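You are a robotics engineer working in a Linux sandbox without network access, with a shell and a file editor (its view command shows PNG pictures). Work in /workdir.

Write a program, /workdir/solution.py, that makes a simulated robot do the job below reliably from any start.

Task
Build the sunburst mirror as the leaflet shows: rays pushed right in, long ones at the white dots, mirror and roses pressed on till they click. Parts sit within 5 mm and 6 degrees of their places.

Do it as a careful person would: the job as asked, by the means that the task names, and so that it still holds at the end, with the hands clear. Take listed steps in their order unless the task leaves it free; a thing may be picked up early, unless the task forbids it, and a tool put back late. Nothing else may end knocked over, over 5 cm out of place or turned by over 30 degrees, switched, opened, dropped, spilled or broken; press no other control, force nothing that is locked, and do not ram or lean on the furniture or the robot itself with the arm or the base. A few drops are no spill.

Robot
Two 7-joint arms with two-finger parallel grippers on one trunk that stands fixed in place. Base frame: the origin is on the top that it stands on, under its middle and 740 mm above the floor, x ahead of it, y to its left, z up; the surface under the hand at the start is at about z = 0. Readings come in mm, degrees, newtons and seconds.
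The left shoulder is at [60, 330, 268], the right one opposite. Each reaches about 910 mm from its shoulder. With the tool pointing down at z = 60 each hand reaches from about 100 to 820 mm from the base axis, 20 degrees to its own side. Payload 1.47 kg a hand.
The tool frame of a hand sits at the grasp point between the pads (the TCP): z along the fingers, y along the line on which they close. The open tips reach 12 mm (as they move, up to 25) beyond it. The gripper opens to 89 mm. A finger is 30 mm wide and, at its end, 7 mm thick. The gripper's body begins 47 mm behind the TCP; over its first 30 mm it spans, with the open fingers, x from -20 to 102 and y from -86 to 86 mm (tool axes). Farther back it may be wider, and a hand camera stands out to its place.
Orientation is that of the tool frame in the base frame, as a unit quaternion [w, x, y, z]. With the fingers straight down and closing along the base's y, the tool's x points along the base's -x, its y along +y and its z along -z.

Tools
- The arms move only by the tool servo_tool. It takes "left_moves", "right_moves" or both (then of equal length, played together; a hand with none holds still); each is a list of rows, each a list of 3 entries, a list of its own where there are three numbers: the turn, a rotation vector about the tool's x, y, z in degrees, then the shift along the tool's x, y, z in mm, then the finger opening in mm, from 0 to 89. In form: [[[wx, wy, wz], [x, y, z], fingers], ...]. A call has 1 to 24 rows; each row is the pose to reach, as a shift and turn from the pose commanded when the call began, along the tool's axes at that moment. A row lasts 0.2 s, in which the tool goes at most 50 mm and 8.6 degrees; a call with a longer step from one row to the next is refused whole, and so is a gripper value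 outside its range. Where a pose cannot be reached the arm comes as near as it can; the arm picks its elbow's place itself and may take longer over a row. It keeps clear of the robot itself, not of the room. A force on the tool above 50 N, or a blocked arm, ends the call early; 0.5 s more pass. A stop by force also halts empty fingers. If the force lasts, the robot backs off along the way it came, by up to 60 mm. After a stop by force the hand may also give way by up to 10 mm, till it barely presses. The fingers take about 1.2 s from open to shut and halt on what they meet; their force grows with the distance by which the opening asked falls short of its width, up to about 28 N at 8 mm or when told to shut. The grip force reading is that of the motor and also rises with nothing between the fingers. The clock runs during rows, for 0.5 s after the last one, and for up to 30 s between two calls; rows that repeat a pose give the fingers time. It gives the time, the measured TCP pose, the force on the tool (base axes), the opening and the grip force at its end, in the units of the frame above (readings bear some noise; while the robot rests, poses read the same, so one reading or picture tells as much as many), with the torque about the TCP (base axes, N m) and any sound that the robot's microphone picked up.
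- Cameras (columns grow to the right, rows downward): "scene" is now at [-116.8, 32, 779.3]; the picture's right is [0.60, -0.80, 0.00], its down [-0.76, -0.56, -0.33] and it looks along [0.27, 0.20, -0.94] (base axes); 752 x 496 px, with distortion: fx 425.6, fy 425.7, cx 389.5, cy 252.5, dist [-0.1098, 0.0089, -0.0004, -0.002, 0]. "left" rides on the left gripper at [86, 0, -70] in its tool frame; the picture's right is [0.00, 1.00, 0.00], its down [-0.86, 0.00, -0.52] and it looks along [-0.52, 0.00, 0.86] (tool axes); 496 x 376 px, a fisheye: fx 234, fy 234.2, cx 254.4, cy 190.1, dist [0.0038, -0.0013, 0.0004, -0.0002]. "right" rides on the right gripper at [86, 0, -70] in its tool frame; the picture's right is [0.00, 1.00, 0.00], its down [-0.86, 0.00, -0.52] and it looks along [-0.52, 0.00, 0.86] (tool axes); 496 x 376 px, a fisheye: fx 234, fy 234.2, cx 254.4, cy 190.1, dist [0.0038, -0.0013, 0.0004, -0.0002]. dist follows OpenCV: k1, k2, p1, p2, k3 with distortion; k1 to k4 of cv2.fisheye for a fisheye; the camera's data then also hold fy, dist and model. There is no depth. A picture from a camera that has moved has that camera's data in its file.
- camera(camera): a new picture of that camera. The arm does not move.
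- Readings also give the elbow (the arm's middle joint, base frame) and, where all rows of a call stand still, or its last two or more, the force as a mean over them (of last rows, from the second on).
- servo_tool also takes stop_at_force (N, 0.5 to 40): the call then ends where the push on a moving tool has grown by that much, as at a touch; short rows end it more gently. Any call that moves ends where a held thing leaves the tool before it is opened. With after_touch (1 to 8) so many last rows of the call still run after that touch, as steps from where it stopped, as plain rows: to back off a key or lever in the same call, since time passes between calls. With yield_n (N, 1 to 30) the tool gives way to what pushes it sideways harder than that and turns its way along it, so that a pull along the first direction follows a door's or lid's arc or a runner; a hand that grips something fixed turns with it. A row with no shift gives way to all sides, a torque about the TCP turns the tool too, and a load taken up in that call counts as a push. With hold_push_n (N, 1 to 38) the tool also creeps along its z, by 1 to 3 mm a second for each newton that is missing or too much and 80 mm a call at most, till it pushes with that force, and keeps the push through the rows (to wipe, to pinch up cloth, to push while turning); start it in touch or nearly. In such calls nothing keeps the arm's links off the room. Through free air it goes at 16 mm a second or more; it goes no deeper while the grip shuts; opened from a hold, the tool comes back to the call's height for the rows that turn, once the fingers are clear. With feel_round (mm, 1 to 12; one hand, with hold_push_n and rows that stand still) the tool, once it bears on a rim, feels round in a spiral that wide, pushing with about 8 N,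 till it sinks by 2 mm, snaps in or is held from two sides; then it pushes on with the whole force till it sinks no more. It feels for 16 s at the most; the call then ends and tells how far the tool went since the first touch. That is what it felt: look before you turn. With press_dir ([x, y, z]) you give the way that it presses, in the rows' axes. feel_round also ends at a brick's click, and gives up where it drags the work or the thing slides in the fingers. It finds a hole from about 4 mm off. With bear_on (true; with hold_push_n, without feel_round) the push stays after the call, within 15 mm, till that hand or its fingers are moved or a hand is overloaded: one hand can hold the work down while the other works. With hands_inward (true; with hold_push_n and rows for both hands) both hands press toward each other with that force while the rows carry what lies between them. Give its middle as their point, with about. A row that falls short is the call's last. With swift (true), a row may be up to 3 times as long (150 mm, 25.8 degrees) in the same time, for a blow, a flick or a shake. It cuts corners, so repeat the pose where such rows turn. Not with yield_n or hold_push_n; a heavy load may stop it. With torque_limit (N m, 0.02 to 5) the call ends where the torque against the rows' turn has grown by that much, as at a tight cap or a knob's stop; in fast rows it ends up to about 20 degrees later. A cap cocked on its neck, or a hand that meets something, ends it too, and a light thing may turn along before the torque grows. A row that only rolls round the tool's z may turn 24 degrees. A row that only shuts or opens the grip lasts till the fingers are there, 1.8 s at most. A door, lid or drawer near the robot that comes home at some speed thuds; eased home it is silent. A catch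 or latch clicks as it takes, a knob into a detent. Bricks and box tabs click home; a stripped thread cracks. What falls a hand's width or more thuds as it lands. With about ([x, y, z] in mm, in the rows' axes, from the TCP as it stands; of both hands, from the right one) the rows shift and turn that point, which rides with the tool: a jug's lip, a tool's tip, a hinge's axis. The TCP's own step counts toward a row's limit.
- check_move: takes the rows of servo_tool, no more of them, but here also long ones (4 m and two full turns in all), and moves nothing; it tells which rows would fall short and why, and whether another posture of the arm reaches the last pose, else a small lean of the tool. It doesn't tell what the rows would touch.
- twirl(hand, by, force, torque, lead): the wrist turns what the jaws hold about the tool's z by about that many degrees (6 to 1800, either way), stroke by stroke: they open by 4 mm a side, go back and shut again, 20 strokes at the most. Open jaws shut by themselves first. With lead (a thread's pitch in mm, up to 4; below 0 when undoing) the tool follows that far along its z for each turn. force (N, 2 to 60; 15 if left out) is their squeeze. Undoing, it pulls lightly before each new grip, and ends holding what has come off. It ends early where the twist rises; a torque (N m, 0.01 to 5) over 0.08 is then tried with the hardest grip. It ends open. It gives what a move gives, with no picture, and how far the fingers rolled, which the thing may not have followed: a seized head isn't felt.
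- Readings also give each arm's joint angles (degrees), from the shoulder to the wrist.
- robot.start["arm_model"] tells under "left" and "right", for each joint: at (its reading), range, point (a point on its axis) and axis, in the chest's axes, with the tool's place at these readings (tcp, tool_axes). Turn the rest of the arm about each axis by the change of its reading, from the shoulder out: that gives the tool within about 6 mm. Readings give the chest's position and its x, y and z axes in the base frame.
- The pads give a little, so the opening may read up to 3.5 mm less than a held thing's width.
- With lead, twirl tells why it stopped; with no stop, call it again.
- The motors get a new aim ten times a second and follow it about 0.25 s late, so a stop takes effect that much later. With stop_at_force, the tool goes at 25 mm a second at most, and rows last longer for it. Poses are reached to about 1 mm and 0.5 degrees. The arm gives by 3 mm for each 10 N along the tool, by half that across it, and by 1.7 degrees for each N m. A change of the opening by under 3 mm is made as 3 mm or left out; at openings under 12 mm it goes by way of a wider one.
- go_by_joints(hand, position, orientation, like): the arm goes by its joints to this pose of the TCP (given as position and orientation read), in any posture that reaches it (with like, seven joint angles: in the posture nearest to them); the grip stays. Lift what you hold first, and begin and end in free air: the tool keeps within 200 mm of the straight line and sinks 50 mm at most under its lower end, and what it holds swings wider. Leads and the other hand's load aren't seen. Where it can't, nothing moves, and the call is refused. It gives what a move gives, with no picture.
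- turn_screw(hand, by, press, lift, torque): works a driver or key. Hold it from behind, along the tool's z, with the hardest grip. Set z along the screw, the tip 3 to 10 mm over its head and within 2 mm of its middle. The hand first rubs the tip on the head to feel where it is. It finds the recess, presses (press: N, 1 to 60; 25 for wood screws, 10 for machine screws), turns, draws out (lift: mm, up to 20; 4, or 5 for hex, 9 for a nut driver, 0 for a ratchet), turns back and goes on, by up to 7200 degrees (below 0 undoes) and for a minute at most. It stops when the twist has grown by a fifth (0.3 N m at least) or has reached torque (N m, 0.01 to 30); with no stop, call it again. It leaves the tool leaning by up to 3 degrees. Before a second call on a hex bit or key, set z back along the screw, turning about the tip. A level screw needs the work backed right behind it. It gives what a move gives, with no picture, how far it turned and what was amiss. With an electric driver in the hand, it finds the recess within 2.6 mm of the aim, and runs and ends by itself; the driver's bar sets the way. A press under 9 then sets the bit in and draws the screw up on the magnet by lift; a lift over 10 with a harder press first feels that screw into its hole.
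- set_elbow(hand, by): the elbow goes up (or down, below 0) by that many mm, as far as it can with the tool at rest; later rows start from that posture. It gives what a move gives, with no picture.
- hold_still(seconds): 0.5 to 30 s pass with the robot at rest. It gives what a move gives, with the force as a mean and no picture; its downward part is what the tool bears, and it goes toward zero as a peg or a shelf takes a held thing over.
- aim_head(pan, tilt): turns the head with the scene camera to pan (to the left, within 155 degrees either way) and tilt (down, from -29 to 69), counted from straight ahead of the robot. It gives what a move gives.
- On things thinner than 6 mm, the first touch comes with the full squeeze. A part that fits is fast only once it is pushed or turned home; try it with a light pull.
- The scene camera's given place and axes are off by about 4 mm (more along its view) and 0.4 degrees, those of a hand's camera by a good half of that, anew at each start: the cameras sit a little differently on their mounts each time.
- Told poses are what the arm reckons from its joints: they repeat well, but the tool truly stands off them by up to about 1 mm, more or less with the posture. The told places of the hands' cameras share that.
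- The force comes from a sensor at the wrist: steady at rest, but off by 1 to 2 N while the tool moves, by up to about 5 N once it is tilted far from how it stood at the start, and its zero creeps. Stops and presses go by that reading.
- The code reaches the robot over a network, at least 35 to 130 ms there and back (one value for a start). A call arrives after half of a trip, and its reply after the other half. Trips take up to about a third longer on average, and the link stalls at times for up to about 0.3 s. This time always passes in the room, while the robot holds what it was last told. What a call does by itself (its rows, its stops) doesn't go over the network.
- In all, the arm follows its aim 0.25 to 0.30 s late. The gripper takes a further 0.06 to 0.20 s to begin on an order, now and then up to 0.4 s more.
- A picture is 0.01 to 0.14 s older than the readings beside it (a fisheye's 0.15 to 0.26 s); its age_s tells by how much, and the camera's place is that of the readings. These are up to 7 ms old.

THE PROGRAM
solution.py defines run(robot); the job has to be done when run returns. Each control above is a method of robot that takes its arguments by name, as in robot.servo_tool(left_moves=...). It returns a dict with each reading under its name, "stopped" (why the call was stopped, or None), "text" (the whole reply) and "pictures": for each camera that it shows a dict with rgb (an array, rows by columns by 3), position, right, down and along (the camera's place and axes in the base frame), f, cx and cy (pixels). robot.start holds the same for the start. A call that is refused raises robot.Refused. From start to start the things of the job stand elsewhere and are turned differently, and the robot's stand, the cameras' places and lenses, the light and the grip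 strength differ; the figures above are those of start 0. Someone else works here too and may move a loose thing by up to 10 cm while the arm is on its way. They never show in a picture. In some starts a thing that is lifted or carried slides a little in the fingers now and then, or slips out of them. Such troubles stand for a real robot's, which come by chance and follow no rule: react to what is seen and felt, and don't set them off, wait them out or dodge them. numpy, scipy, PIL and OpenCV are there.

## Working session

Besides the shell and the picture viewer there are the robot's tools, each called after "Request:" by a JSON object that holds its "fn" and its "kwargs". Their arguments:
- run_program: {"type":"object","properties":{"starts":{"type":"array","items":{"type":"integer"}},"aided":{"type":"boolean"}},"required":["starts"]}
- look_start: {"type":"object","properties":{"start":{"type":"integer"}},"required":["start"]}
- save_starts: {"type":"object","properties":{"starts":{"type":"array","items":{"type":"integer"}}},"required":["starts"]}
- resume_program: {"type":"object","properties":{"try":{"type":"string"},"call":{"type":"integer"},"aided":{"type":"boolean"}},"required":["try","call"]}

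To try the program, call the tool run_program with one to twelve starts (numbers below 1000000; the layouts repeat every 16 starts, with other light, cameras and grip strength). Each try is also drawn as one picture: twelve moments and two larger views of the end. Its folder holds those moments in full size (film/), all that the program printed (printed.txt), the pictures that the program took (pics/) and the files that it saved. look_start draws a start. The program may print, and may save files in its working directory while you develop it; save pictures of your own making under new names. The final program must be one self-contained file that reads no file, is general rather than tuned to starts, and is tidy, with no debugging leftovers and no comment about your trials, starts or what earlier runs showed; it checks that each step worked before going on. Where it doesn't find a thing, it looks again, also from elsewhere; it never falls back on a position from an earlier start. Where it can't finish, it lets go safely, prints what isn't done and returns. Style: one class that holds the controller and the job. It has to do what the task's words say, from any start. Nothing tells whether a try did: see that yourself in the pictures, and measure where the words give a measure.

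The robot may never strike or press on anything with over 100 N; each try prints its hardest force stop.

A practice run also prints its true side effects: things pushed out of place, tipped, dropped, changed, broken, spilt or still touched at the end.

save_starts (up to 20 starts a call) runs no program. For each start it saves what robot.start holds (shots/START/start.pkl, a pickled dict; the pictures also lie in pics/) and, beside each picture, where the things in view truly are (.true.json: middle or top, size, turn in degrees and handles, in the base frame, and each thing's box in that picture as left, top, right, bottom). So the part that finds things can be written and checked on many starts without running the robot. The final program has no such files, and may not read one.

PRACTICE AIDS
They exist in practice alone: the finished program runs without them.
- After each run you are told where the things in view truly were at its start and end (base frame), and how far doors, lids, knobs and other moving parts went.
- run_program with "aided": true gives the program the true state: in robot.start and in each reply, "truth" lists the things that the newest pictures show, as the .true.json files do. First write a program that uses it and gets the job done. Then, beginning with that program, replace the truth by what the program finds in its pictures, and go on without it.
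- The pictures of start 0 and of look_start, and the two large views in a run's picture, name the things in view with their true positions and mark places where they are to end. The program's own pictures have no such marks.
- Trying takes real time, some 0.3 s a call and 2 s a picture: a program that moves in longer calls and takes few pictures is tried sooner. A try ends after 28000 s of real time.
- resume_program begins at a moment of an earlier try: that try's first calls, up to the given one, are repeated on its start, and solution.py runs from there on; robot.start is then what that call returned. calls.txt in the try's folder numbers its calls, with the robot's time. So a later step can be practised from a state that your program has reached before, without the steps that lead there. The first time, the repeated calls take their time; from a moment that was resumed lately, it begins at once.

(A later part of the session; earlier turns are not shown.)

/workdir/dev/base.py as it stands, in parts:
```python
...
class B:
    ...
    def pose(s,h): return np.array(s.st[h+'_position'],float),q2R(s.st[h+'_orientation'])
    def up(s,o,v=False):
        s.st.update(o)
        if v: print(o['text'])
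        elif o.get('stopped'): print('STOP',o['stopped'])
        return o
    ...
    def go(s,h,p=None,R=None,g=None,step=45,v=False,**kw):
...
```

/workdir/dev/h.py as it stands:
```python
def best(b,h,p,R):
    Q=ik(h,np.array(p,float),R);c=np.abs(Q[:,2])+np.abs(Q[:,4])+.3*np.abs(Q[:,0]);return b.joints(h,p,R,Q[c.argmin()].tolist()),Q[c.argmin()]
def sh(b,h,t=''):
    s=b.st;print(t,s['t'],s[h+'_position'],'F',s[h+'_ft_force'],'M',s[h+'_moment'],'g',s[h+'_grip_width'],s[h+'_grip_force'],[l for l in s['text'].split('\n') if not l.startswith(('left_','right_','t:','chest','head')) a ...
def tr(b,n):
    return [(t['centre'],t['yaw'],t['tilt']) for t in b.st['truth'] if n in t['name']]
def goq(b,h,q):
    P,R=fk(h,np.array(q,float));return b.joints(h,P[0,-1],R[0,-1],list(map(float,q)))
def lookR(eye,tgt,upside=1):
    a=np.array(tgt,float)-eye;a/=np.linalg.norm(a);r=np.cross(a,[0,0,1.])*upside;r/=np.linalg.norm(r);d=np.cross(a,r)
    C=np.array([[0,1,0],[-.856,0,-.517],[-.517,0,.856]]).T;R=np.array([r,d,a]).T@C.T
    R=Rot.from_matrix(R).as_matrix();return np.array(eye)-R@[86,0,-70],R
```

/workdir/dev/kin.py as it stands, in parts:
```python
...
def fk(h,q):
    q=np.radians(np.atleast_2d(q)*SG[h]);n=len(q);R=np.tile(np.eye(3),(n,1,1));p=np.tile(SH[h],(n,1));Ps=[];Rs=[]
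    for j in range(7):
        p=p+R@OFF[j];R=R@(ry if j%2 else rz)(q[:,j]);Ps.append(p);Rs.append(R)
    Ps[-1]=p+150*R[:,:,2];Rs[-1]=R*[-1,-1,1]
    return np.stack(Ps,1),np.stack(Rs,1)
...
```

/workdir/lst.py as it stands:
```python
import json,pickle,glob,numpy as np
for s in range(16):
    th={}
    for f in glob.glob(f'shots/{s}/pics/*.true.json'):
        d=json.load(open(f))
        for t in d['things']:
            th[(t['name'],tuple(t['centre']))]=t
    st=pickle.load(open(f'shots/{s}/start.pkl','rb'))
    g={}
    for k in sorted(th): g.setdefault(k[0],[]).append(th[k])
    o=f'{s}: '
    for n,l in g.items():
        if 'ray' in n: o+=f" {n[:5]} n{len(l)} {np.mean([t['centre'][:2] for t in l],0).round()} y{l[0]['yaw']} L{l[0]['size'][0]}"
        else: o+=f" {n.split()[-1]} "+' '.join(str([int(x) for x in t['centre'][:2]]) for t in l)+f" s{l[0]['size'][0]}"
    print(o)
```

View /workdir/pics/m1.png

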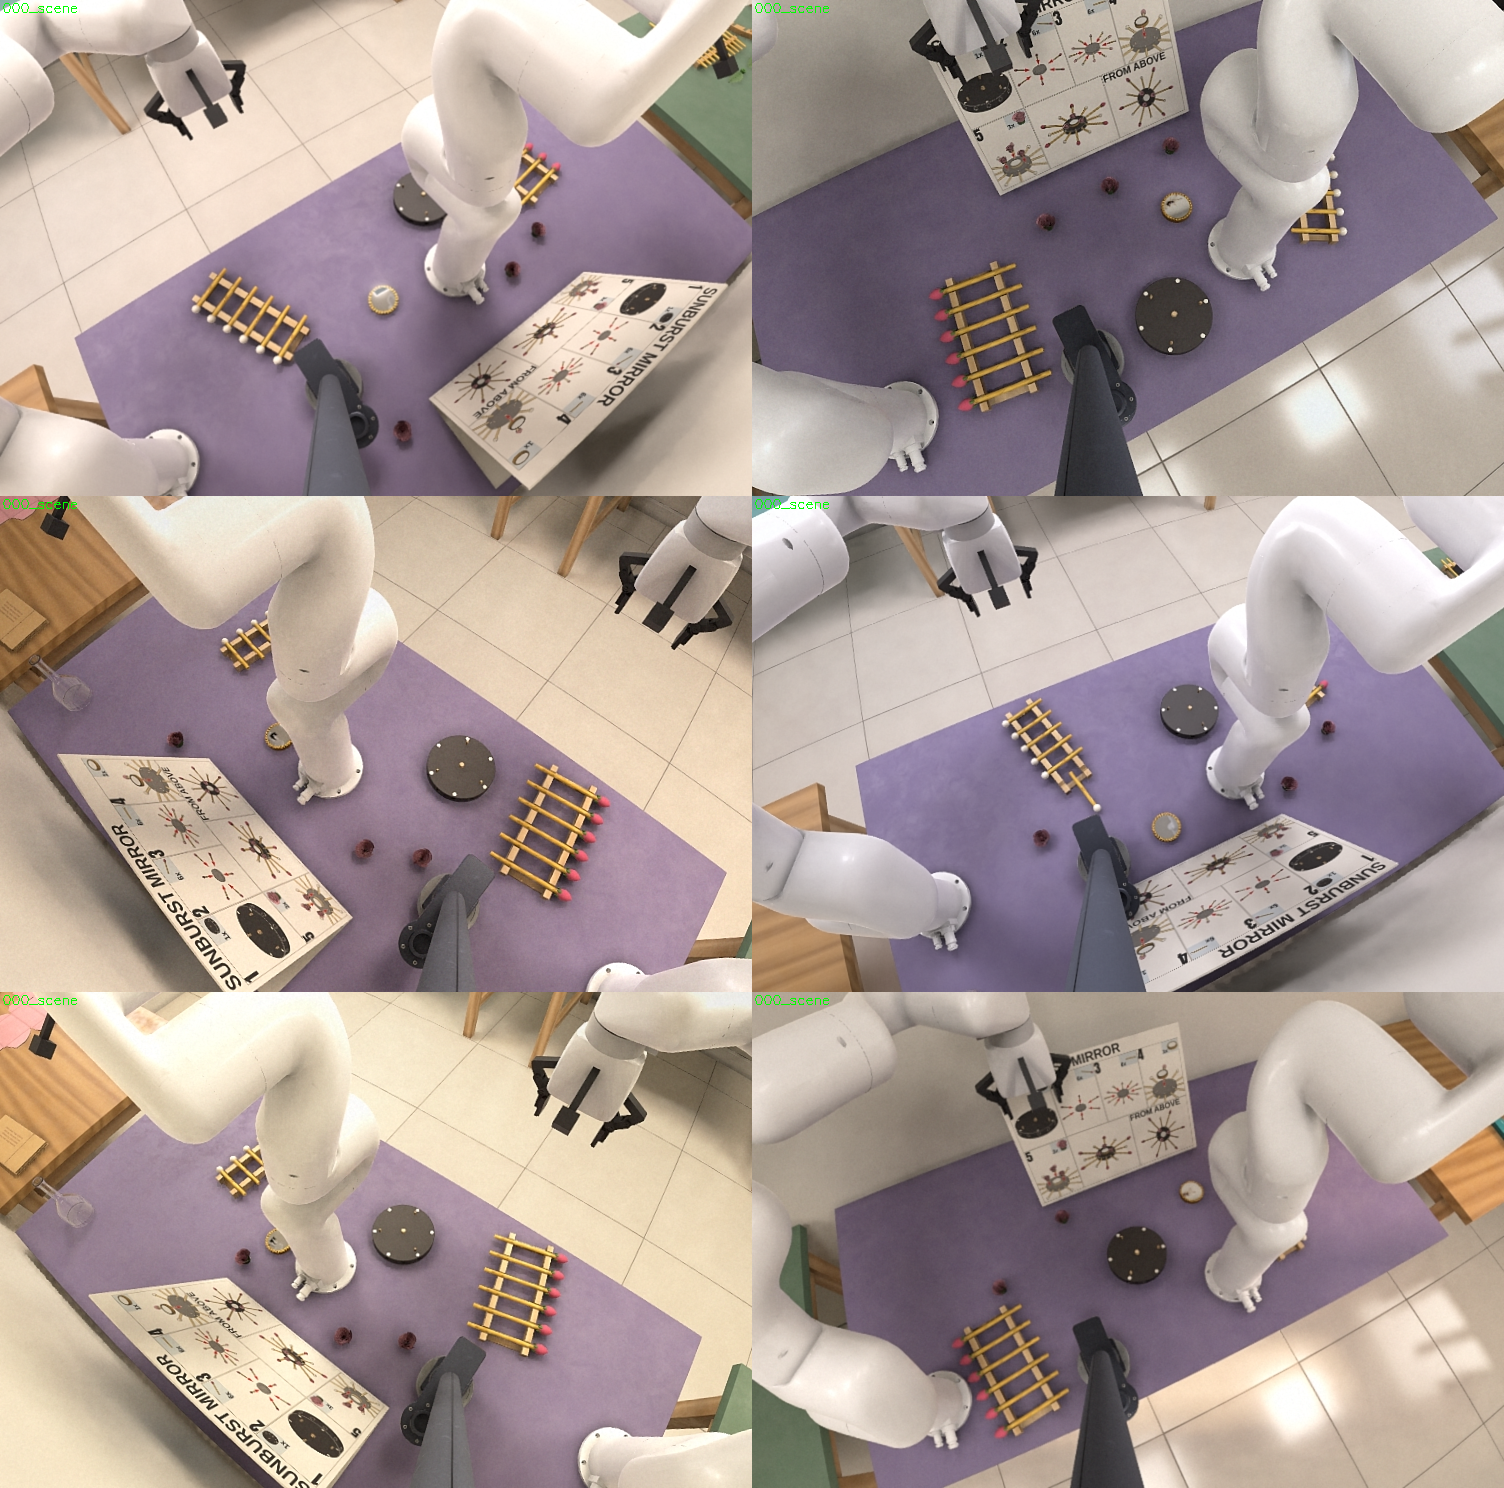

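```bash
cd /workdir && python lst.py; for r in 004 005 006; do echo == $r; cut -c1-210 runs/${r}_start13/printed.txt | head -48; done
```

```text
0:  long  n6 [ 62. 487.] y83.0 L161.0 rose [174, 307] [252, 427] s33.0 mirror [326, 4] s58.0 short n6 [  74. -141.] y-94.0 L106.0 hub [214, 144] s132.0
1:  long  n6 [ 199. -598.] y-80.0 L161.0 rose [-17, -418] [19, -527] s33.0 mirror [89, -169] s58.0 short n6 [214.  64.] y115.0 L106.0 hub [228, -376] s132.0
2:  long  n6 [124. 140.] y84.0 L161.0 rose [265, -33] [279, -169] s33.0 mirror [185, -262] s58.0 short n6 [ 103. -520.] y-119.0 L106.0 hub [6, -155] s132.0
3:  long  n6 [ 81. 174.] y95.0 L161.0 rose [237, 53] [282, 129] s33.0 mirror [231, -359] s58.0 short n6 [  49. -540.] y-85.0 L106.0 hub [245, -122] s132.0
4:  long  n6 [232. -70.] y-82.0 L161.0 rose [-18, 171] [36, 83] s33.0 mirror [42, 455] s58.0 short n6 [216. 662.] y82.0 L106.0 hub [221, 135] s132.0
5:  long  n6 [108. 166.] y98.0 L161.0 rose [243, 40] [357, 130] s33.0 mirror [281, -265] s58.0 short n6 [  61. -459.] y-80.0 L106.0 hub [229, -131] s132.0
6:  long  n6 [241. -25.] y-75.0 L161.0 rose [-37, 205] [28, 100] s33.0 mirror [42, 444] s58.0 short n6 [184. 620.] y83.0 L106.0 hub [208, 239] s132.0
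7:  long  n6 [ 234. -546.] y-75.0 L161.0 rose [-19, -416] [55, -576] s33.0 mirror [14, -141] s58.0 short n6 [283.  15.] y-167.0 L106.0 hub [230, -306] s132.0
8:  long  n6 [264.  17.] y-102.0 L161.0 rose [92, 99] [94, 169] s33.0 mirror [161, 370] s58.0 short n6 [223. 619.] y87.0 L106.0 hub [340, 194] s132.0
9:  long  n6 [ 70. 178.] y99.0 L161.0 rose [238, 145] [344, -36] s33.0 mirror [285, -344] s58.0 short n6 [ 164. -471.] y-87.0 L106.0 hub [188, -155] s132.0
10:  long  n6 [174. 114.] y96.0 L161.0 rose [221, -138] [282, -17] s33.0 mirror [355, -389] s58.0 short n6 [ 104. -583.] y-108.0 L106.0 hub [74, -149] s132.0
11:  long  n6 [ 216. -626.] y-54.0 L161.0 rose [45, -572] [81, -449] s33.0 mirror [-29, -187] s58.0 short n6 [ 148. -104.] y94.0 L106.0 hub [242, -332] s132.0
12:  long  n6 [152. 174.] y99.0 L161.0 rose [280, -6] [363, 87] s33.0 mirror [230, -375] s58.0 short n6 [ 196. -536.] y-94.0 L106.0 hub [159, -71] s132.0
13:  long  n6 [241. -97.] y-88.0 L161.0 rose [6, 205] [78, 166] s33.0 mirror [79, 470] s58.0 short n6 [234. 628.] y115.0 L106.0 hub [295, 155] s132.0
14:  long  n6 [267.  -7.] y-101.0 L161.0 rose [6, 110] [13, 198] s33.0 mirror [67, 429] s58.0 short n6 [247. 517.] y101.0 L106.0 hub [275, 287] s132.0
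15:  long  n6 [188.  80.] y96.0 L161.0 rose [212, -225] [337, -96] s33.0 mirror [256, -513] s58.0 short n6 [  85. -607.] y-91.0 L106.0 hub [76, -140] s132.0
== 004
 60.0 [386.0, 29.8, 28.2] F [0.1, -0.2, 0.7] M [0.03, 0.01, 0.0] g 8.0 25.7 []
148 61.8 [382.1, 35.0, 28.4] F [0.2, 0.0, 0.4] M [0.0, 0.03, 0.0] g 8.0 25.6 []
[([295.0, 155.0, 16.0], 66.0, 0)] ([382.0, 35.0, 10.0], -54.0, 1)
145 62.8 [380.8, 37.4, 28.4] F [0.6, -0.8, 0.7] M [0.03, 0.01, 0.0] g 8.0 25.9 []
[([295.0, 155.0, 16.0], 66.0, 0)] ([381.0, 37.0, 10.0], -54.0, 1)
142 64.1 [378.8, 39.3, 28.7] F [0.8, -0.8, 1.1] M [0.09, 0.03, -0.02] g 8.0 25.9 []
[([294.0, 157.0, 16.0], 66.0, 0)] ([379.0, 39.0, 11.0], -54.0, 1)
139 65.3 [377.1, 42.0, 28.9] F [1.3, -1.4, 3.1] M [0.15, 0.15, 0.0] g 8.0 26.1 []
[([293.0, 158.0, 16.0], 66.0, 0)] ([377.0, 42.0, 11.0], -54.0, 1)
136 66.4 [375.4, 44.4, 29.1] F [1.3, -1.8, 3.2] M [0.18, 0.15, 0.0] g 8.0 25.6 []
[([292.0, 160.0, 16.0], 66.0, 0)] ([376.0, 44.0, 11.0], -54.0, 1)
133 67.4 [373.0, 47.6, 29.3] F [1.2, -1.0, 3.1] M [0.17, 0.13, -0.02] g 8.0 26.0 []
[([289.0, 163.0, 16.0], 66.0, 0)] ([373.0, 47.0, 11.0], -54.0, 1)
130 68.7 [371.9, 49.5, 29.0] F [1.0, -1.2, 3.5] M [0.17, 0.13, 0.0] g 8.0 26.1 []
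[([288.0, 164.0, 16.0], 66.0, 0)] ([372.0, 49.0, 11.0], -54.0, 1)
127 69.9 [369.7, 52.3, 29.1] F [1.1, -1.2, 3.5] M [0.16, 0.16, 0.0] g 8.0 26.1 []
[([286.0, 167.0, 16.0], 66.0, 0)] ([370.0, 52.0, 11.0], -54.0, 1)
 71.7 [286.4, 167.3, 100.7] F [-0.1, -1.0, -0.5] M [0.12, -0.02, 0.01] g 30.0 0.0 []
 73.6 [285.9, 166.8, 47.2] F [-0.1, -0.6, 0.1] M [0.06, -0.01, 0.0] g 30.0 0.1 []
 75.0 [285.9, 166.8, 47.4] F [0.0, -0.5, 0.1] M [0.07, -0.02, -0.01] g 10.0 25.8 []
0 76.1 [368.9, 52.5, 29.4] F [1.4, -1.2, 2.0] M [0.08, 0.1, -0.01] g 8.0 25.7 []
[([286.0, 166.0, 16.0], 66.0, 0)] ([369.0, 52.0, 12.0], -54.0, 1) [0.0, -0.2, 0.4]
1 77.0 [369.0, 53.0, 29.2] F [1.0, -2.4, 3.7] M [0.16, 0.16, 0.05] g 8.0 25.7 []
[([286.0, 167.0, 16.0], 66.0, 0)] ([369.0, 53.0, 11.0], -54.0, 1) [-0.3, 0.1, 0.5]
2 77.8 [368.9, 53.3, 29.1] F [1.1, -2.7, 3.6] M [0.15, 0.16, 0.06] g 8.0 26.3 []
[([286.0, 167.0, 16.0], 66.0, 0)] ([369.0, 53.0, 11.0], -54.0, 1) [-0.6, 0.5, 0.2]
3 78.7 [368.3, 54.6, 29.5] F [1.8, -2.5, 3.8] M [0.17, 0.12, -0.02] g 8.0 26.2 []
[([286.0, 167.0, 16.0], 66.0, 0)] ([368.0, 54.0, 12.0], -54.0, 1) [-0.8, 0.8, 0.0]
4 79.5 [367.7, 55.4, 29.5] F [1.6, -3.8, 4.0] M [0.23, 0.17, 0.06] g 8.0 26.1 []
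[([286.0, 167.0, 16.0], 66.0, 0)] ([368.0, 55.0, 12.0], -54.0, 1) [-0.8, 0.9, 0.0]
5 80.4 [366.4, 56.7, 29.7] F [1.2, -0.3, 3.0] M [0.2, 0.12, -0.06] g 8.0 25.4 []
[([286.0, 167.0, 16.0], 66.0, 0)] ([366.0, 57.0, 12.0], -54.0, 1) [-1.1, 1.3, 0.3]
6 81.2 [366.0, 57.6, 29.7] F [0.8, -1.5, 3.4] M [0.19, 0.15, 0.02] g 8.0 25.2 []
[([286.0, 167.0, 16.0], 66.0, 0)] ([366.0, 57.0, 12.0], -54.0, 1) [-1.0, 1.2, 0.1]
7 82.1 [364.9, 58.5, 29.5] F [0.8, -1.3, 3.3] M [0.18, 0.13, 0.01] g 8.0 25.3 []
[([286.0, 167.0, 16.0], 66.0, 0)] ([365.0, 58.0, 12.0], -54.0, 1) [-0.9, 1.0, 0.3]
8 83.0 [364.6, 59.0, 30.0] F [0.8, -1.3, 3.5] M [0.18, 0.16, 0.01] g 8.0 25.8 []
[([286.0, 167.0, 16.0], 66.0, 0)] ([365.0, 59.0, 12.0], -54.0, 1) [-0.5, 1.1, 0.1]
9 83.8 [364.3, 59.9, 29.8] F [0.7, -1.3, 3.4] M [0.17, 0.14, 0.02] g 8.0 25.6 []
[([286.0, 167.0, 16.0], 66.0, 0)] ([364.0, 60.0, 12.0], -54.0, 1) [-0.6, 0.9, 0.2]
10 84.7 [363.4, 60.6, 29.8] F [0.7, -1.7, 3.5] M [0.21, 0.15, 0.02] g 8.0 25.1 []
[([286.0, 167.0, 16.0], 66.0, 0)] ([364.0, 60.0, 12.0], -54.0, 1) [-1.3, 1.0, 1.0]
11 85.5 [363.0, 61.5, 29.8] F [0.5, -1.6, 3.4] M [0.21, 0.11, 0.01] g 8.0 25.8 []
[([286.0, 167.0, 16.0], 66.0, 0)] ([363.0, 61.0, 12.0], -54.0, 1) [-1.1, 1.1, 0.5]
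12 86.4 [362.9, 62.2, 29.6] F [0.6, -1.6, 3.6] M [0.2, 0.12, 0.02] g 8.0 25.7 []
[([286.0, 167.0, 16.0], 66.0, 0)] ([363.0, 62.0, 12.0], -54.0, 1) [-1.2, 1.3, 0.6]
13 87.2 [361.6, 62.8, 29.6] F [0.8, -1.4, 3.4] M [0.19, 0.13, 0.01] g 8.0 26.2 []
[([286.0, 167.0, 16.0], 66.0, 0)] ([362.0, 63.0, 12.0], -54.0, 1) [-1.2, 1.1, 0.1]
== 005
 91.8 [285.4, 166.9, 47.4] F [-7.1, 5.1, 18.2] M [0.12, 0.19, 0.01] g 10.0 26.2 []
0 92.9 [359.4, 66.6, 29.6] F [1.1, -2.1, 3.8] M [0.16, 0.12, 0.01] g 8.0 26.1 []
    ([286.0, 167.0, 16.0], 66.0, 0) ([360.0, 66.0, 12.0], -54.0, 1) 125.2 [-7.4, 5.2, 18.5]
1 93.9 [359.4, 66.7, 29.7] F [1.8, -3.8, 4.4] M [0.15, 0.13, 0.04] g 8.0 25.5 []
    ([286.0, 167.0, 16.0], 66.0, 0) ([359.0, 66.0, 12.0], -54.0, 1) 124.6 [-7.6, 5.2, 18.3]
2 95.0 [359.4, 66.7, 29.7] F [3.0, -6.5, 5.0] M [0.15, 0.15, 0.09] g 8.0 26.1 []
    ([286.0, 167.0, 16.0], 66.0, 0) ([359.0, 66.0, 12.0], -54.0, 1) 124.6 [-7.5, 4.9, 18.1]
3 96.0 [359.1, 66.6, 29.8] F [4.4, -6.7, 4.8] M [0.13, 0.1, 0.04] g 8.0 26.5 []
    ([286.0, 167.0, 16.0], 66.0, 0) ([359.0, 66.0, 12.0], -54.0, 1) 124.6 [-7.5, 5.1, 18.3]
4 97.1 [359.3, 66.7, 29.8] F [4.1, -9.1, 5.8] M [0.15, 0.14, 0.11] g 8.0 25.9 []
    ([286.0, 167.0, 16.0], 66.0, 0) ([359.0, 66.0, 12.0], -54.0, 1) 124.6 [-7.6, 4.9, 18.2]
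5 98.1 [359.2, 66.7, 29.8] F [6.0, -10.8, 6.1] M [0.13, 0.09, 0.11] g 8.0 25.6 []
    ([286.0, 167.0, 16.0], 66.0, 0) ([359.0, 66.0, 12.0], -54.0, 1) 124.6 [-7.4, 4.9, 18.1]
6 99.2 [359.2, 66.8, 29.6] F [7.4, -13.6, 6.5] M [0.11, 0.11, 0.17] g 8.0 25.8 []
    ([286.0, 167.0, 16.0], 66.0, 0) ([359.0, 66.0, 12.0], -54.0, 1) 124.6 [-7.4, 4.9, 18.3]
7 100.2 [359.1, 66.8, 29.5] F [7.9, -14.3, 6.7] M [0.07, 0.08, 0.16] g 8.0 26.4 []
    ([286.0, 167.0, 16.0], 66.0, 0) ([359.0, 66.0, 12.0], -54.0, 1) 124.6 [-7.5, 4.9, 18.4]
8 101.3 [359.3, 67.0, 28.8] F [7.6, -16.3, 7.1] M [0.02, 0.09, 0.22] g 8.0 25.8 []
    ([286.0, 167.0, 16.0], 66.0, 0) ([359.0, 66.0, 11.0], -54.0, 1) 124.6 [-7.6, 5.1, 18.4]
9 102.3 [358.9, 67.1, 28.8] F [9.8, -17.2, 6.0] M [0.0, 0.03, 0.18] g 8.0 25.9 []
    ([286.0, 167.0, 16.0], 66.0, 0) ([359.0, 67.0, 11.0], -54.0, 1) 123.8 [-7.5, 6.0, 18.6]
10 103.4 [358.9, 67.2, 28.8] F [10.5, -18.7, 6.3] M [-0.03, 0.01, 0.2] g 8.0 25.7 []
    ([286.0, 167.0, 16.0], 66.0, 0) ([359.0, 67.0, 11.0], -54.0, 1) 123.8 [-8.5, 7.1, 19.6]
11 104.5 [358.8, 67.4, 28.8] F [11.1, -19.8, 6.9] M [-0.07, -0.01, 0.21] g 8.0 26.0 []
    ([286.0, 167.0, 16.0], 66.0, 0) ([359.0, 67.0, 11.0], -54.0, 1) 123.8 [-8.5, 7.6, 19.8]
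12 105.5 [358.5, 68.2, 28.9] F [11.8, -20.9, 7.1] M [-0.12, -0.02, 0.22] g 8.0 25.3 []
    ([285.0, 168.0, 16.0], 66.0, 0) ([359.0, 67.0, 11.0], -54.0, 1) 125.2 [-8.9, 8.6, 20.2]
13 106.6 [358.3, 68.7, 28.8] F [12.3, -22.4, 7.5] M [-0.16, -0.07, 0.24] g 8.0 26.0 []
    ([285.0, 168.0, 16.0], 66.0, 0) ([359.0, 68.0, 11.0], -54.0, 1) 124.4 [-8.5, 9.7, 20.9]
14 107.6 [358.1, 69.0, 28.8] F [12.8, -23.4, 7.9] M [-0.23, -0.08, 0.26] g 8.0 26.0 []
    ([285.0, 169.0, 16.0], 66.0, 0) ([358.0, 68.0, 11.0], -54.0, 1) 124.6 [-8.9, 10.8, 21.3]
15 108.7 [357.9, 69.5, 28.8] F [13.1, -24.4, 8.3] M [-0.26, -0.12, 0.28] g 8.0 25.9 []
    ([285.0, 169.0, 16.0], 66.0, 0) ([358.0, 69.0, 11.0], -54.0, 1) 123.8 [-9.1, 11.5, 21.7]
0 110.3 [357.8, 69.9, 28.7] F [11.7, -20.8, 7.3] M [-0.32, -0.15, 0.21] g 8.0 25.8 []
    ([285.0, 169.0, 16.0], 66.0, 0) ([358.0, 69.0, 11.0], -54.0, 1) 123.8 [-9.4, 12.1, 21.7]
1 111.5 [357.8, 69.8, 28.7] F [10.1, -16.6, 5.8] M [-0.35, -0.23, 0.14] g 8.0 26.0 []
    ([285.0, 169.0, 16.0], 66.0, 0) ([358.0, 69.0, 11.0], -54.0, 1) 123.8 [-9.0, 12.0, 21.4]
2 112.8 [357.8, 69.7, 28.7] F [8.4, -12.6, 4.6] M [-0.4, -0.28, 0.06] g 8.0 25.9 []
    ([285.0, 169.0, 16.0], 66.0, 0) ([358.0, 69.0, 11.0], -54.0, 1) 123.8 [-9.1, 11.9, 21.4]
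3 114.0 [357.7, 69.7, 28.7] F [7.0, -8.4, 3.4] M [-0.43, -0.29, 0.01] g 8.0 26.3 []
    ([285.0, 169.0, 16.0], 66.0, 0) ([358.0, 69.0, 11.0], -54.0, 1) 123.8 [-9.3, 12.1, 21.5]
4 115.3 [357.6, 69.5, 28.8] F [5.2, -4.6, 2.2] M [-0.41, -0.33, -0.07] g 8.0 26.2 []
    ([285.0, 169.0, 16.0], 66.0, 0) ([358.0, 69.0, 11.0], -54.0, 1) 123.8 [-9.1, 12.1, 21.6]
5 116.5 [357.9, 68.8, 28.9] F [4.4, -2.5, 1.4] M [-0.39, -0.32, -0.11] g 8.0 25.7 []
    ([285.0, 169.0, 16.0], 66.0, 0) ([358.0, 68.0, 11.0], -54.0, 2) 124.6 [-8.6, 10.6, 20.8]
6 117.8 [358.6, 67.6, 29.0] F [2.1, -1.1, 0.9] M [-0.4, -0.32, -0.03] g 8.0 26.0 []
    ([286.0, 168.0, 16.0], 66.0, 0) ([359.0, 67.0, 11.0], -54.0, 2) 124.6 [-7.4, 7.9, 19.1]
7 119.0 [359.7, 65.9, 28.9] F [0.8, 0.6, 0.1] M [-0.35, -0.29, -0.07] g 8.0 25.7 []
== 006
[148.    0.   30.3] [ 1.484e+02 -1.000e-01  2.930e+01] [0.3 0.  0. ] [-0.01  0.04  0.  ] (([295.0, 155.0, 16.0], 66.0, 0), ([382.0, 35.0, 12.0], -54.0, 1), np.float64(148.2)) []
[146.5   0.   30.3] [ 1.466e+02 -1.000e-01  2.940e+01] [ 0.4 -0.   0.1] [0.01 0.06 0.01] (([295.0, 155.0, 16.0], 66.0, 0), ([381.0, 36.0, 12.0], -54.0, 1), np.float64(146.8)) []
[145.    0.   30.3] [144.8  -0.   30. ] [0.4 0.1 0.1] [-0.02  0.06  0.01] (([295.0, 155.0, 16.0], 66.0, 0), ([380.0, 38.0, 12.0], -54.0, 1), np.float64(144.6)) []
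[143.5   0.   30.4] [143.6  -0.2  30.2] [ 0.2 -0.   0. ] [0.   0.04 0.01] (([295.0, 155.0, 16.0], 66.0, 0), ([380.0, 39.0, 12.0], -54.0, 1), np.float64(143.8)) []
[142.    0.   30.4] [ 1.418e+02 -1.000e-01  3.010e+01] [ 0.1  0.2 -0.1] [-0.01  0.02  0.  ] (([295.0, 155.0, 16.0], 66.0, 0), ([378.0, 40.0, 12.0], -54.0, 1), np.float64(141.8)) []
[1.405e+02 1.000e-01 3.030e+01] [141.    0.   29.9] [ 0.3 -0.1  0. ] [0.01 0.05 0.01] (([295.0, 155.0, 16.0], 66.0, 0), ([378.0, 41.0, 12.0], -54.0, 1), np.float64(141.0)) []
[139.    0.   30.3] [139.2   0.4  30. ] [ 0.3 -0.1  0.7] [0.02 0.06 0.  ] (([295.0, 155.0, 16.0], 66.0, 0), ([377.0, 42.0, 12.0], -54.0, 1), np.float64(139.6)) []
[137.5   0.   30.5] [136.9   0.3  30.2] [-0.1 -0.2  0.9] [0.02 0.1  0.01] (([295.0, 155.0, 16.0], 66.0, 0), ([376.0, 44.0, 13.0], -54.0, 1), np.float64(137.4)) []
[136.   -0.   30.7] [1.36e+02 1.00e-01 3.04e+01] [ 0.5 -0.2  0.5] [0.02 0.08 0.01] (([295.0, 155.0, 16.0], 66.0, 0), ([375.0, 45.0, 13.0], -54.0, 1), np.float64(136.0)) []
[ 1.345e+02 -1.000e-01  3.080e+01] [134.3  -0.6  30.7] [-0.   0.1  0.2] [0.03 0.02 0.  ] (([295.0, 155.0, 16.0], 66.0, 0), ([374.0, 46.0, 13.0], -54.0, 1), np.float64(134.6)) []
[ 1.33e+02 -1.00e-01  3.09e+01] [133.2  -0.2  30.5] [-0.   0.3  0.2] [-0.01  0.02  0.  ] (([295.0, 155.0, 16.0], 66.0, 0), ([373.0, 47.0, 13.0], -54.0, 1), np.float64(133.2)) []
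[131.5   0.   31. ] [131.4  -0.3  30.5] [0.1 0.2 0.3] [-0.01  0.05  0.  ] (([295.0, 155.0, 16.0], 66.0, 0), ([372.0, 48.0, 13.0], -54.0, 1), np.float64(131.8)) []
[1.3e+02 1.0e-01 3.1e+01] [129.6  -0.5  30.8] [0.1 0.1 0.2] [0.   0.04 0.  ] (([295.0, 155.0, 16.0], 66.0, 0), ([371.0, 50.0, 13.0], -54.0, 1), np.float64(129.6)) []
[1.285e+02 1.000e-01 3.110e+01] [128.5  -0.4  30.5] [-0.1  0.1  0.4] [0.   0.02 0.  ] (([295.0, 155.0, 16.0], 66.0, 0), ([370.0, 51.0, 13.0], -54.0, 1), np.float64(128.2)) []
[1.27e+02 1.00e-01 3.12e+01] [126.8  -0.4  30.4] [0.1 0.1 0.2] [0.01 0.04 0.  ] (([295.0, 155.0, 16.0], 66.0, 0), ([369.0, 52.0, 13.0], -54.0, 1), np.float64(126.8)) []
[1.255e+02 1.000e-01 3.120e+01] [125.9  -0.5  30.5] [ 0.2 -0.2  0.4] [0.05 0.05 0.  ] (([295.0, 155.0, 16.0], 66.0, 0), ([369.0, 53.0, 13.0], -54.0, 1), np.float64(126.0)) []
[1.24e+02 1.00e-01 3.13e+01] [124.   -0.3  31.2] [ 1.6 -0.2 -0.4] [0.05 0.   0.  ] (([295.0, 155.0, 16.0], 66.0, 0), ([368.0, 54.0, 13.0], -54.0, 1), np.float64(124.6)) []
[122.5   0.   31.2] [123.7  -0.2  31.1] [ 3.6 -0.6  0.4] [ 0.04 -0.    0.03] (([295.0, 156.0, 16.0], 66.0, 0), ([368.0, 55.0, 13.0], -54.0, 1), np.float64(124.6)) []
[ 1.24e+02 -1.00e-01  3.13e+01] [124.   -0.3  31. ] [ 1.8 -0.4  0.2] [0.05 0.01 0.01] (([295.0, 155.0, 16.0], 66.0, 0), ([368.0, 54.0, 13.0], -54.0, 1), np.float64(124.6)) []
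[125.5  -0.2  31.4] [125.   -0.2  31.2] [ 0.  -0.3  0.1] [0.04 0.01 0.01] (([295.0, 155.0, 16.0], 66.0, 0), ([368.0, 54.0, 13.0], -54.0, 1), np.float64(124.6)) []
[127.   -0.3  31.4] [126.7  -0.6  30.8] [0.3 0.8 0. ] [-0.01  0.02 -0.04] (([295.0, 155.0, 16.0], 66.0, 0), ([369.0, 52.0, 13.0], -54.0, 1), np.float64(126.8)) []
[ 1.285e+02 -1.000e-01  3.140e+01] [128.2  -0.5  31. ] [ 0.1  0.3 -0.1] [ 0.01  0.01 -0.01] (([295.0, 155.0, 16.0], 66.0, 0), ([370.0, 51.0, 13.0], -54.0, 1), np.float64(128.2)) []
[130.   -0.   31.4] [129.8  -0.3  30.7] [ 0.2  0.1 -0.1] [ 0.01  0.02 -0.01] (([295.0, 155.0, 16.0], 66.0, 0), ([371.0, 49.0, 13.0], -54.0, 1), np.float64(130.4)) []
[131.5  -0.   31.4] [130.9  -0.5  30.9] [ 0.2  0.2 -0.1] [ 0.    0.02 -0.01] (([295.0, 155.0, 16.0], 66.0, 0), ([372.0, 49.0, 13.0], -54.0, 1), np.float64(131.0)) []
[1.33e+02 1.00e-01 3.13e+01] [132.6  -0.5  30.6] [ 0.1  0.1 -0.2] [0.01 0.02 0.  ] (([295.0, 155.0, 16.0], 66.0, 0), ([373.0, 47.0, 13.0], -54.0, 1), np.float64(133.2)) []
[1.345e+02 1.000e-01 3.130e+01] [134.7  -0.5  30.8] [ 0.   0.  -0.2] [ 0.02 -0.02 -0.01] (([295.0, 155.0, 16.0], 66.0, 0), ([374.0, 46.0, 13.0], -54.0, 1), np.float64(134.6)) []
[1.36e+02 1.00e-01 3.12e+01] [135.8  -0.4  30.6] [ 0.   0.2 -0.1] [0. 0. 0.] (([295.0, 155.0, 16.0], 66.0, 0), ([375.0, 45.0, 13.0], -54.0, 1), np.float64(136.0)) []
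[1.375e+02 1.000e-01 3.120e+01] [137.5  -0.4  30.6] [-0.2  0.1  0.2] [-0.01 -0.02  0.  ] (([295.0, 155.0, 16.0], 66.0, 0), ([376.0, 43.0, 13.0], -54.0, 1), np.float64(138.2)) []
[139.    0.2  31.3] [138.5  -0.5  30.5] [-0.1  0.2  0. ] [-0.02 -0.01  0.  ] (([295.0, 155.0, 16.0], 66.0, 0), ([376.0, 42.0, 13.0], -54.0, 1), np.float64(139.0)) []
[140.5   0.2  31.3] [140.5  -0.6  31.3] [ 0.   0.  -0.4] [ 0.02 -0.04  0.  ] (([295.0, 155.0, 16.0], 66.0, 0), ([377.0, 41.0, 13.0], -54.0, 1), np.float64(140.4)) []
[142.    0.2  31.2] [141.4  -0.4  31.1] [ 0.2 -0.1  0. ] [0.02 0.01 0.  ] (([295.0, 155.0, 16.0], 66.0, 0), ([378.0, 40.0, 13.0], -54.0, 1), np.float64(141.8)) []
[143.5   0.2  31.2] [143.3  -0.6  30.9] [-0.1 -0.2  0. ] [ 0.02 -0.02  0.01] (([295.0, 155.0, 16.0], 66.0, 0), ([379.0, 39.0, 13.0], -54.0, 1), np.float64(143.2)) []
[1.45e+02 1.00e-01 3.12e+01] [144.9  -0.5  31. ] [ 0.1 -0.1  0. ] [0.02 0.01 0.  ] (([295.0, 155.0, 16.0], 66.0, 0), ([380.0, 37.0, 13.0], -54.0, 1), np.float64(145.4)) []
[1.44e+02 1.00e-01 3.12e+01] [143.7  -0.6  30.9] [ 0.1 -0.1  0. ] [0.01 0.   0.01] (([295.0, 155.0, 16.0], 66.0, 0), ([379.0, 38.0, 13.0], -54.0, 1), np.float64(144.0)) []
[1.40e+02 1.00e-01 3.12e+01] [139.9  -0.4  30.7] [0.1 0.  0. ] [0.   0.02 0.01] (([295.0, 155.0, 16.0], 66.0, 0), ([377.0, 42.0, 13.0], -54.0, 1), np.float64(139.6)) []
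[1.36e+02 1.00e-01 3.12e+01] [135.6  -0.3  30.5] [ 0.2 -0.1 -0.1] [0.02 0.04 0.  ] (([295.0, 155.0, 16.0], 66.0, 0), ([375.0, 45.0, 13.0], -54.0, 1), np.float64(136.0)) []
[1.32e+02 1.00e-01 3.11e+01] [131.6  -0.3  30.5] [-0.1 -0.   0.1] [0.   0.02 0.01] (([295.0, 155.0, 16.0], 66.0, 0), ([372.0, 48.0, 13.0], -54.0, 1), np.float64(131.8)) []
[1.28e+02 1.00e-01 3.12e+01] [128.2  -0.5  30.5] [-0.   0.3  0.2] [-0.04  0.01  0.01] (([295.0, 155.0, 16.0], 66.0, 0), ([370.0, 51.0, 13.0], -54.0, 1), np.float64(128.2)) []
[124.    0.2  31.2] [124.6  -0.4  30.5] [1.2 0.3 0.2] [-0.   -0.02 -0.02] (([295.0, 155.0, 16.0], 66.0, 0), ([368.0, 54.0, 13.0], -54.0, 1), np.float64(124.6)) []
[120.    0.2  31.3] [122.6  -0.2  31. ] [ 4.8 -0.4 -0.3] [ 0.01 -0.13  0.02] (([294.0, 156.0, 16.0], 66.0, 0), ([367.0, 55.0, 13.0], -54.0, 1), np.float64(124.6)) []
(([295.0, 155.0, 16.0], 66.0, 0), ([368.0, 54.0, 11.0], -54.0, 1), np.float64(124.6))
(([289.0, 163.0, 16.0], 66.0, 0), ([368.0, 54.0, 11.0], -54.0, 1), np.float64(134.6))
(([283.0, 172.0, 16.0], 66.0, 0), ([368.0, 54.0, 11.0], -54.0, 3), np.float64(145.4))
(([278.0, 180.0, 16.0], 66.0, 0), ([367.0, 53.0, 7.0], -54.0, 9), np.float64(155.1))
(([277.0, 179.0, 16.0], 93.0, 0), ([367.0, 53.0, 7.0], -54.0, 9), np.float64(154.8))
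(([277.0, 179.0, 16.0], 110.0, 0), ([367.0, 53.0, 7.0], -54.0, 9), np.float64(154.8))
(([277.0, 179.0, 56.0], 110.0, 0), ([367.0, 53.0, 7.0], -54.0, 9), np.float64(154.8))
 168.6 [277.1, 179.2, 87.1] F [-0.3, -0.4, -1.6] M [0.06, -0.05, -0.01] g 10.0 25.8 []
```

```bash
cd /workdir && cat > dev/e9.py <<'E'
def run(robot):
    b=B(robot);log=[];truth=list(robot.start.get('truth',[]))
    def pic(c):
        o=b.pic(c);d=dict(o['pictures'][c]);d['name']=c;d['q']={h:b.st[h+'_joint angles'] for h in('left','right')};d['pose']={h:b.pose(h) for h in('left','right')};d['g']=dict(b.g);d['truth']=o.get('truth');log.append(d)
    for h in('left','right'):
        p=b.cmd[h][0].copy();p[2]=420;b.go(h,p,g=30)
        goq(b,h,[-90,-15,0,95,0,88,0]);sh(b,h)
    for pan in(-135,-60,0,60,135):
        b.up(robot.aim_head(pan=pan,tilt=66));pic('scene')
    for h in('left','right'):
        for a in(-135,-85,-35,15):
            goq(b,h,[a,-15,0,95,0,88,0]);print(b.st['t'],b.st[h+'_joint angles']);pic(h)
        goq(b,h,[-60,-15,0,95,0,88,0])
    pickle.dump(log,open('survey.pkl','wb'))
E
cat > /tmp/t.py <<'E'
import sys;sys.path.insert(0,'dev')
from kin import *
P,R=fk('right',np.array([0,-15,0,95,0,88,0.]));print(P[0].round(),R[0,-1].round(2))
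E
python /tmp/t.py; cat dev/base.py dev/kin.py dev/h.py dev/e9.py > solution.py
```

```text
[[  60. -330.  268.]
 [  60. -330.  268.]
 [ -16. -330.  551.]
 [  35. -330.  565.]
 [ 359. -330.  700.]
 [ 359. -330.  700.]
 [ 484. -330.  475.]] [[ 0.98 -0.    0.21]
 [-0.   -1.    0.  ]
 [ 0.21 -0.   -0.98]]
```

```bash
cd /workdir && cat > /tmp/t.py <<'E'
import sys;sys.path.insert(0,'dev')
from kin import *
for q in ([0,-30,0,115,0,85,0.],[0,-30,0,112,0,90,0.],[0,-35,0,118,0,87,0.]):
  P,R=fk('right',np.array(q));print(P[0].round()[[2,4,6]].tolist(),R[0,-1].round(2)[:,2])
E
python /tmp/t.py; sed -i 's/-15,0,95,0,88,0/-30,0,115,0,87,0/g' dev/e9.py; cat dev/base.py dev/kin.py dev/h.py dev/e9.py > solution.py
```

```text
[[-86.0, -330.0, 522.0], [293.0, -330.0, 655.0], [411.0, -330.0, 425.0]] [ 0.17  0.   -0.98]
[[-86.0, -330.0, 522.0], [287.0, -330.0, 672.0], [397.0, -330.0, 438.0]] [ 0.14  0.   -0.99]
[[-108.0, -330.0, 508.0], [265.0, -330.0, 657.0], [383.0, -330.0, 427.0]] [ 0.17  0.   -0.98]
```

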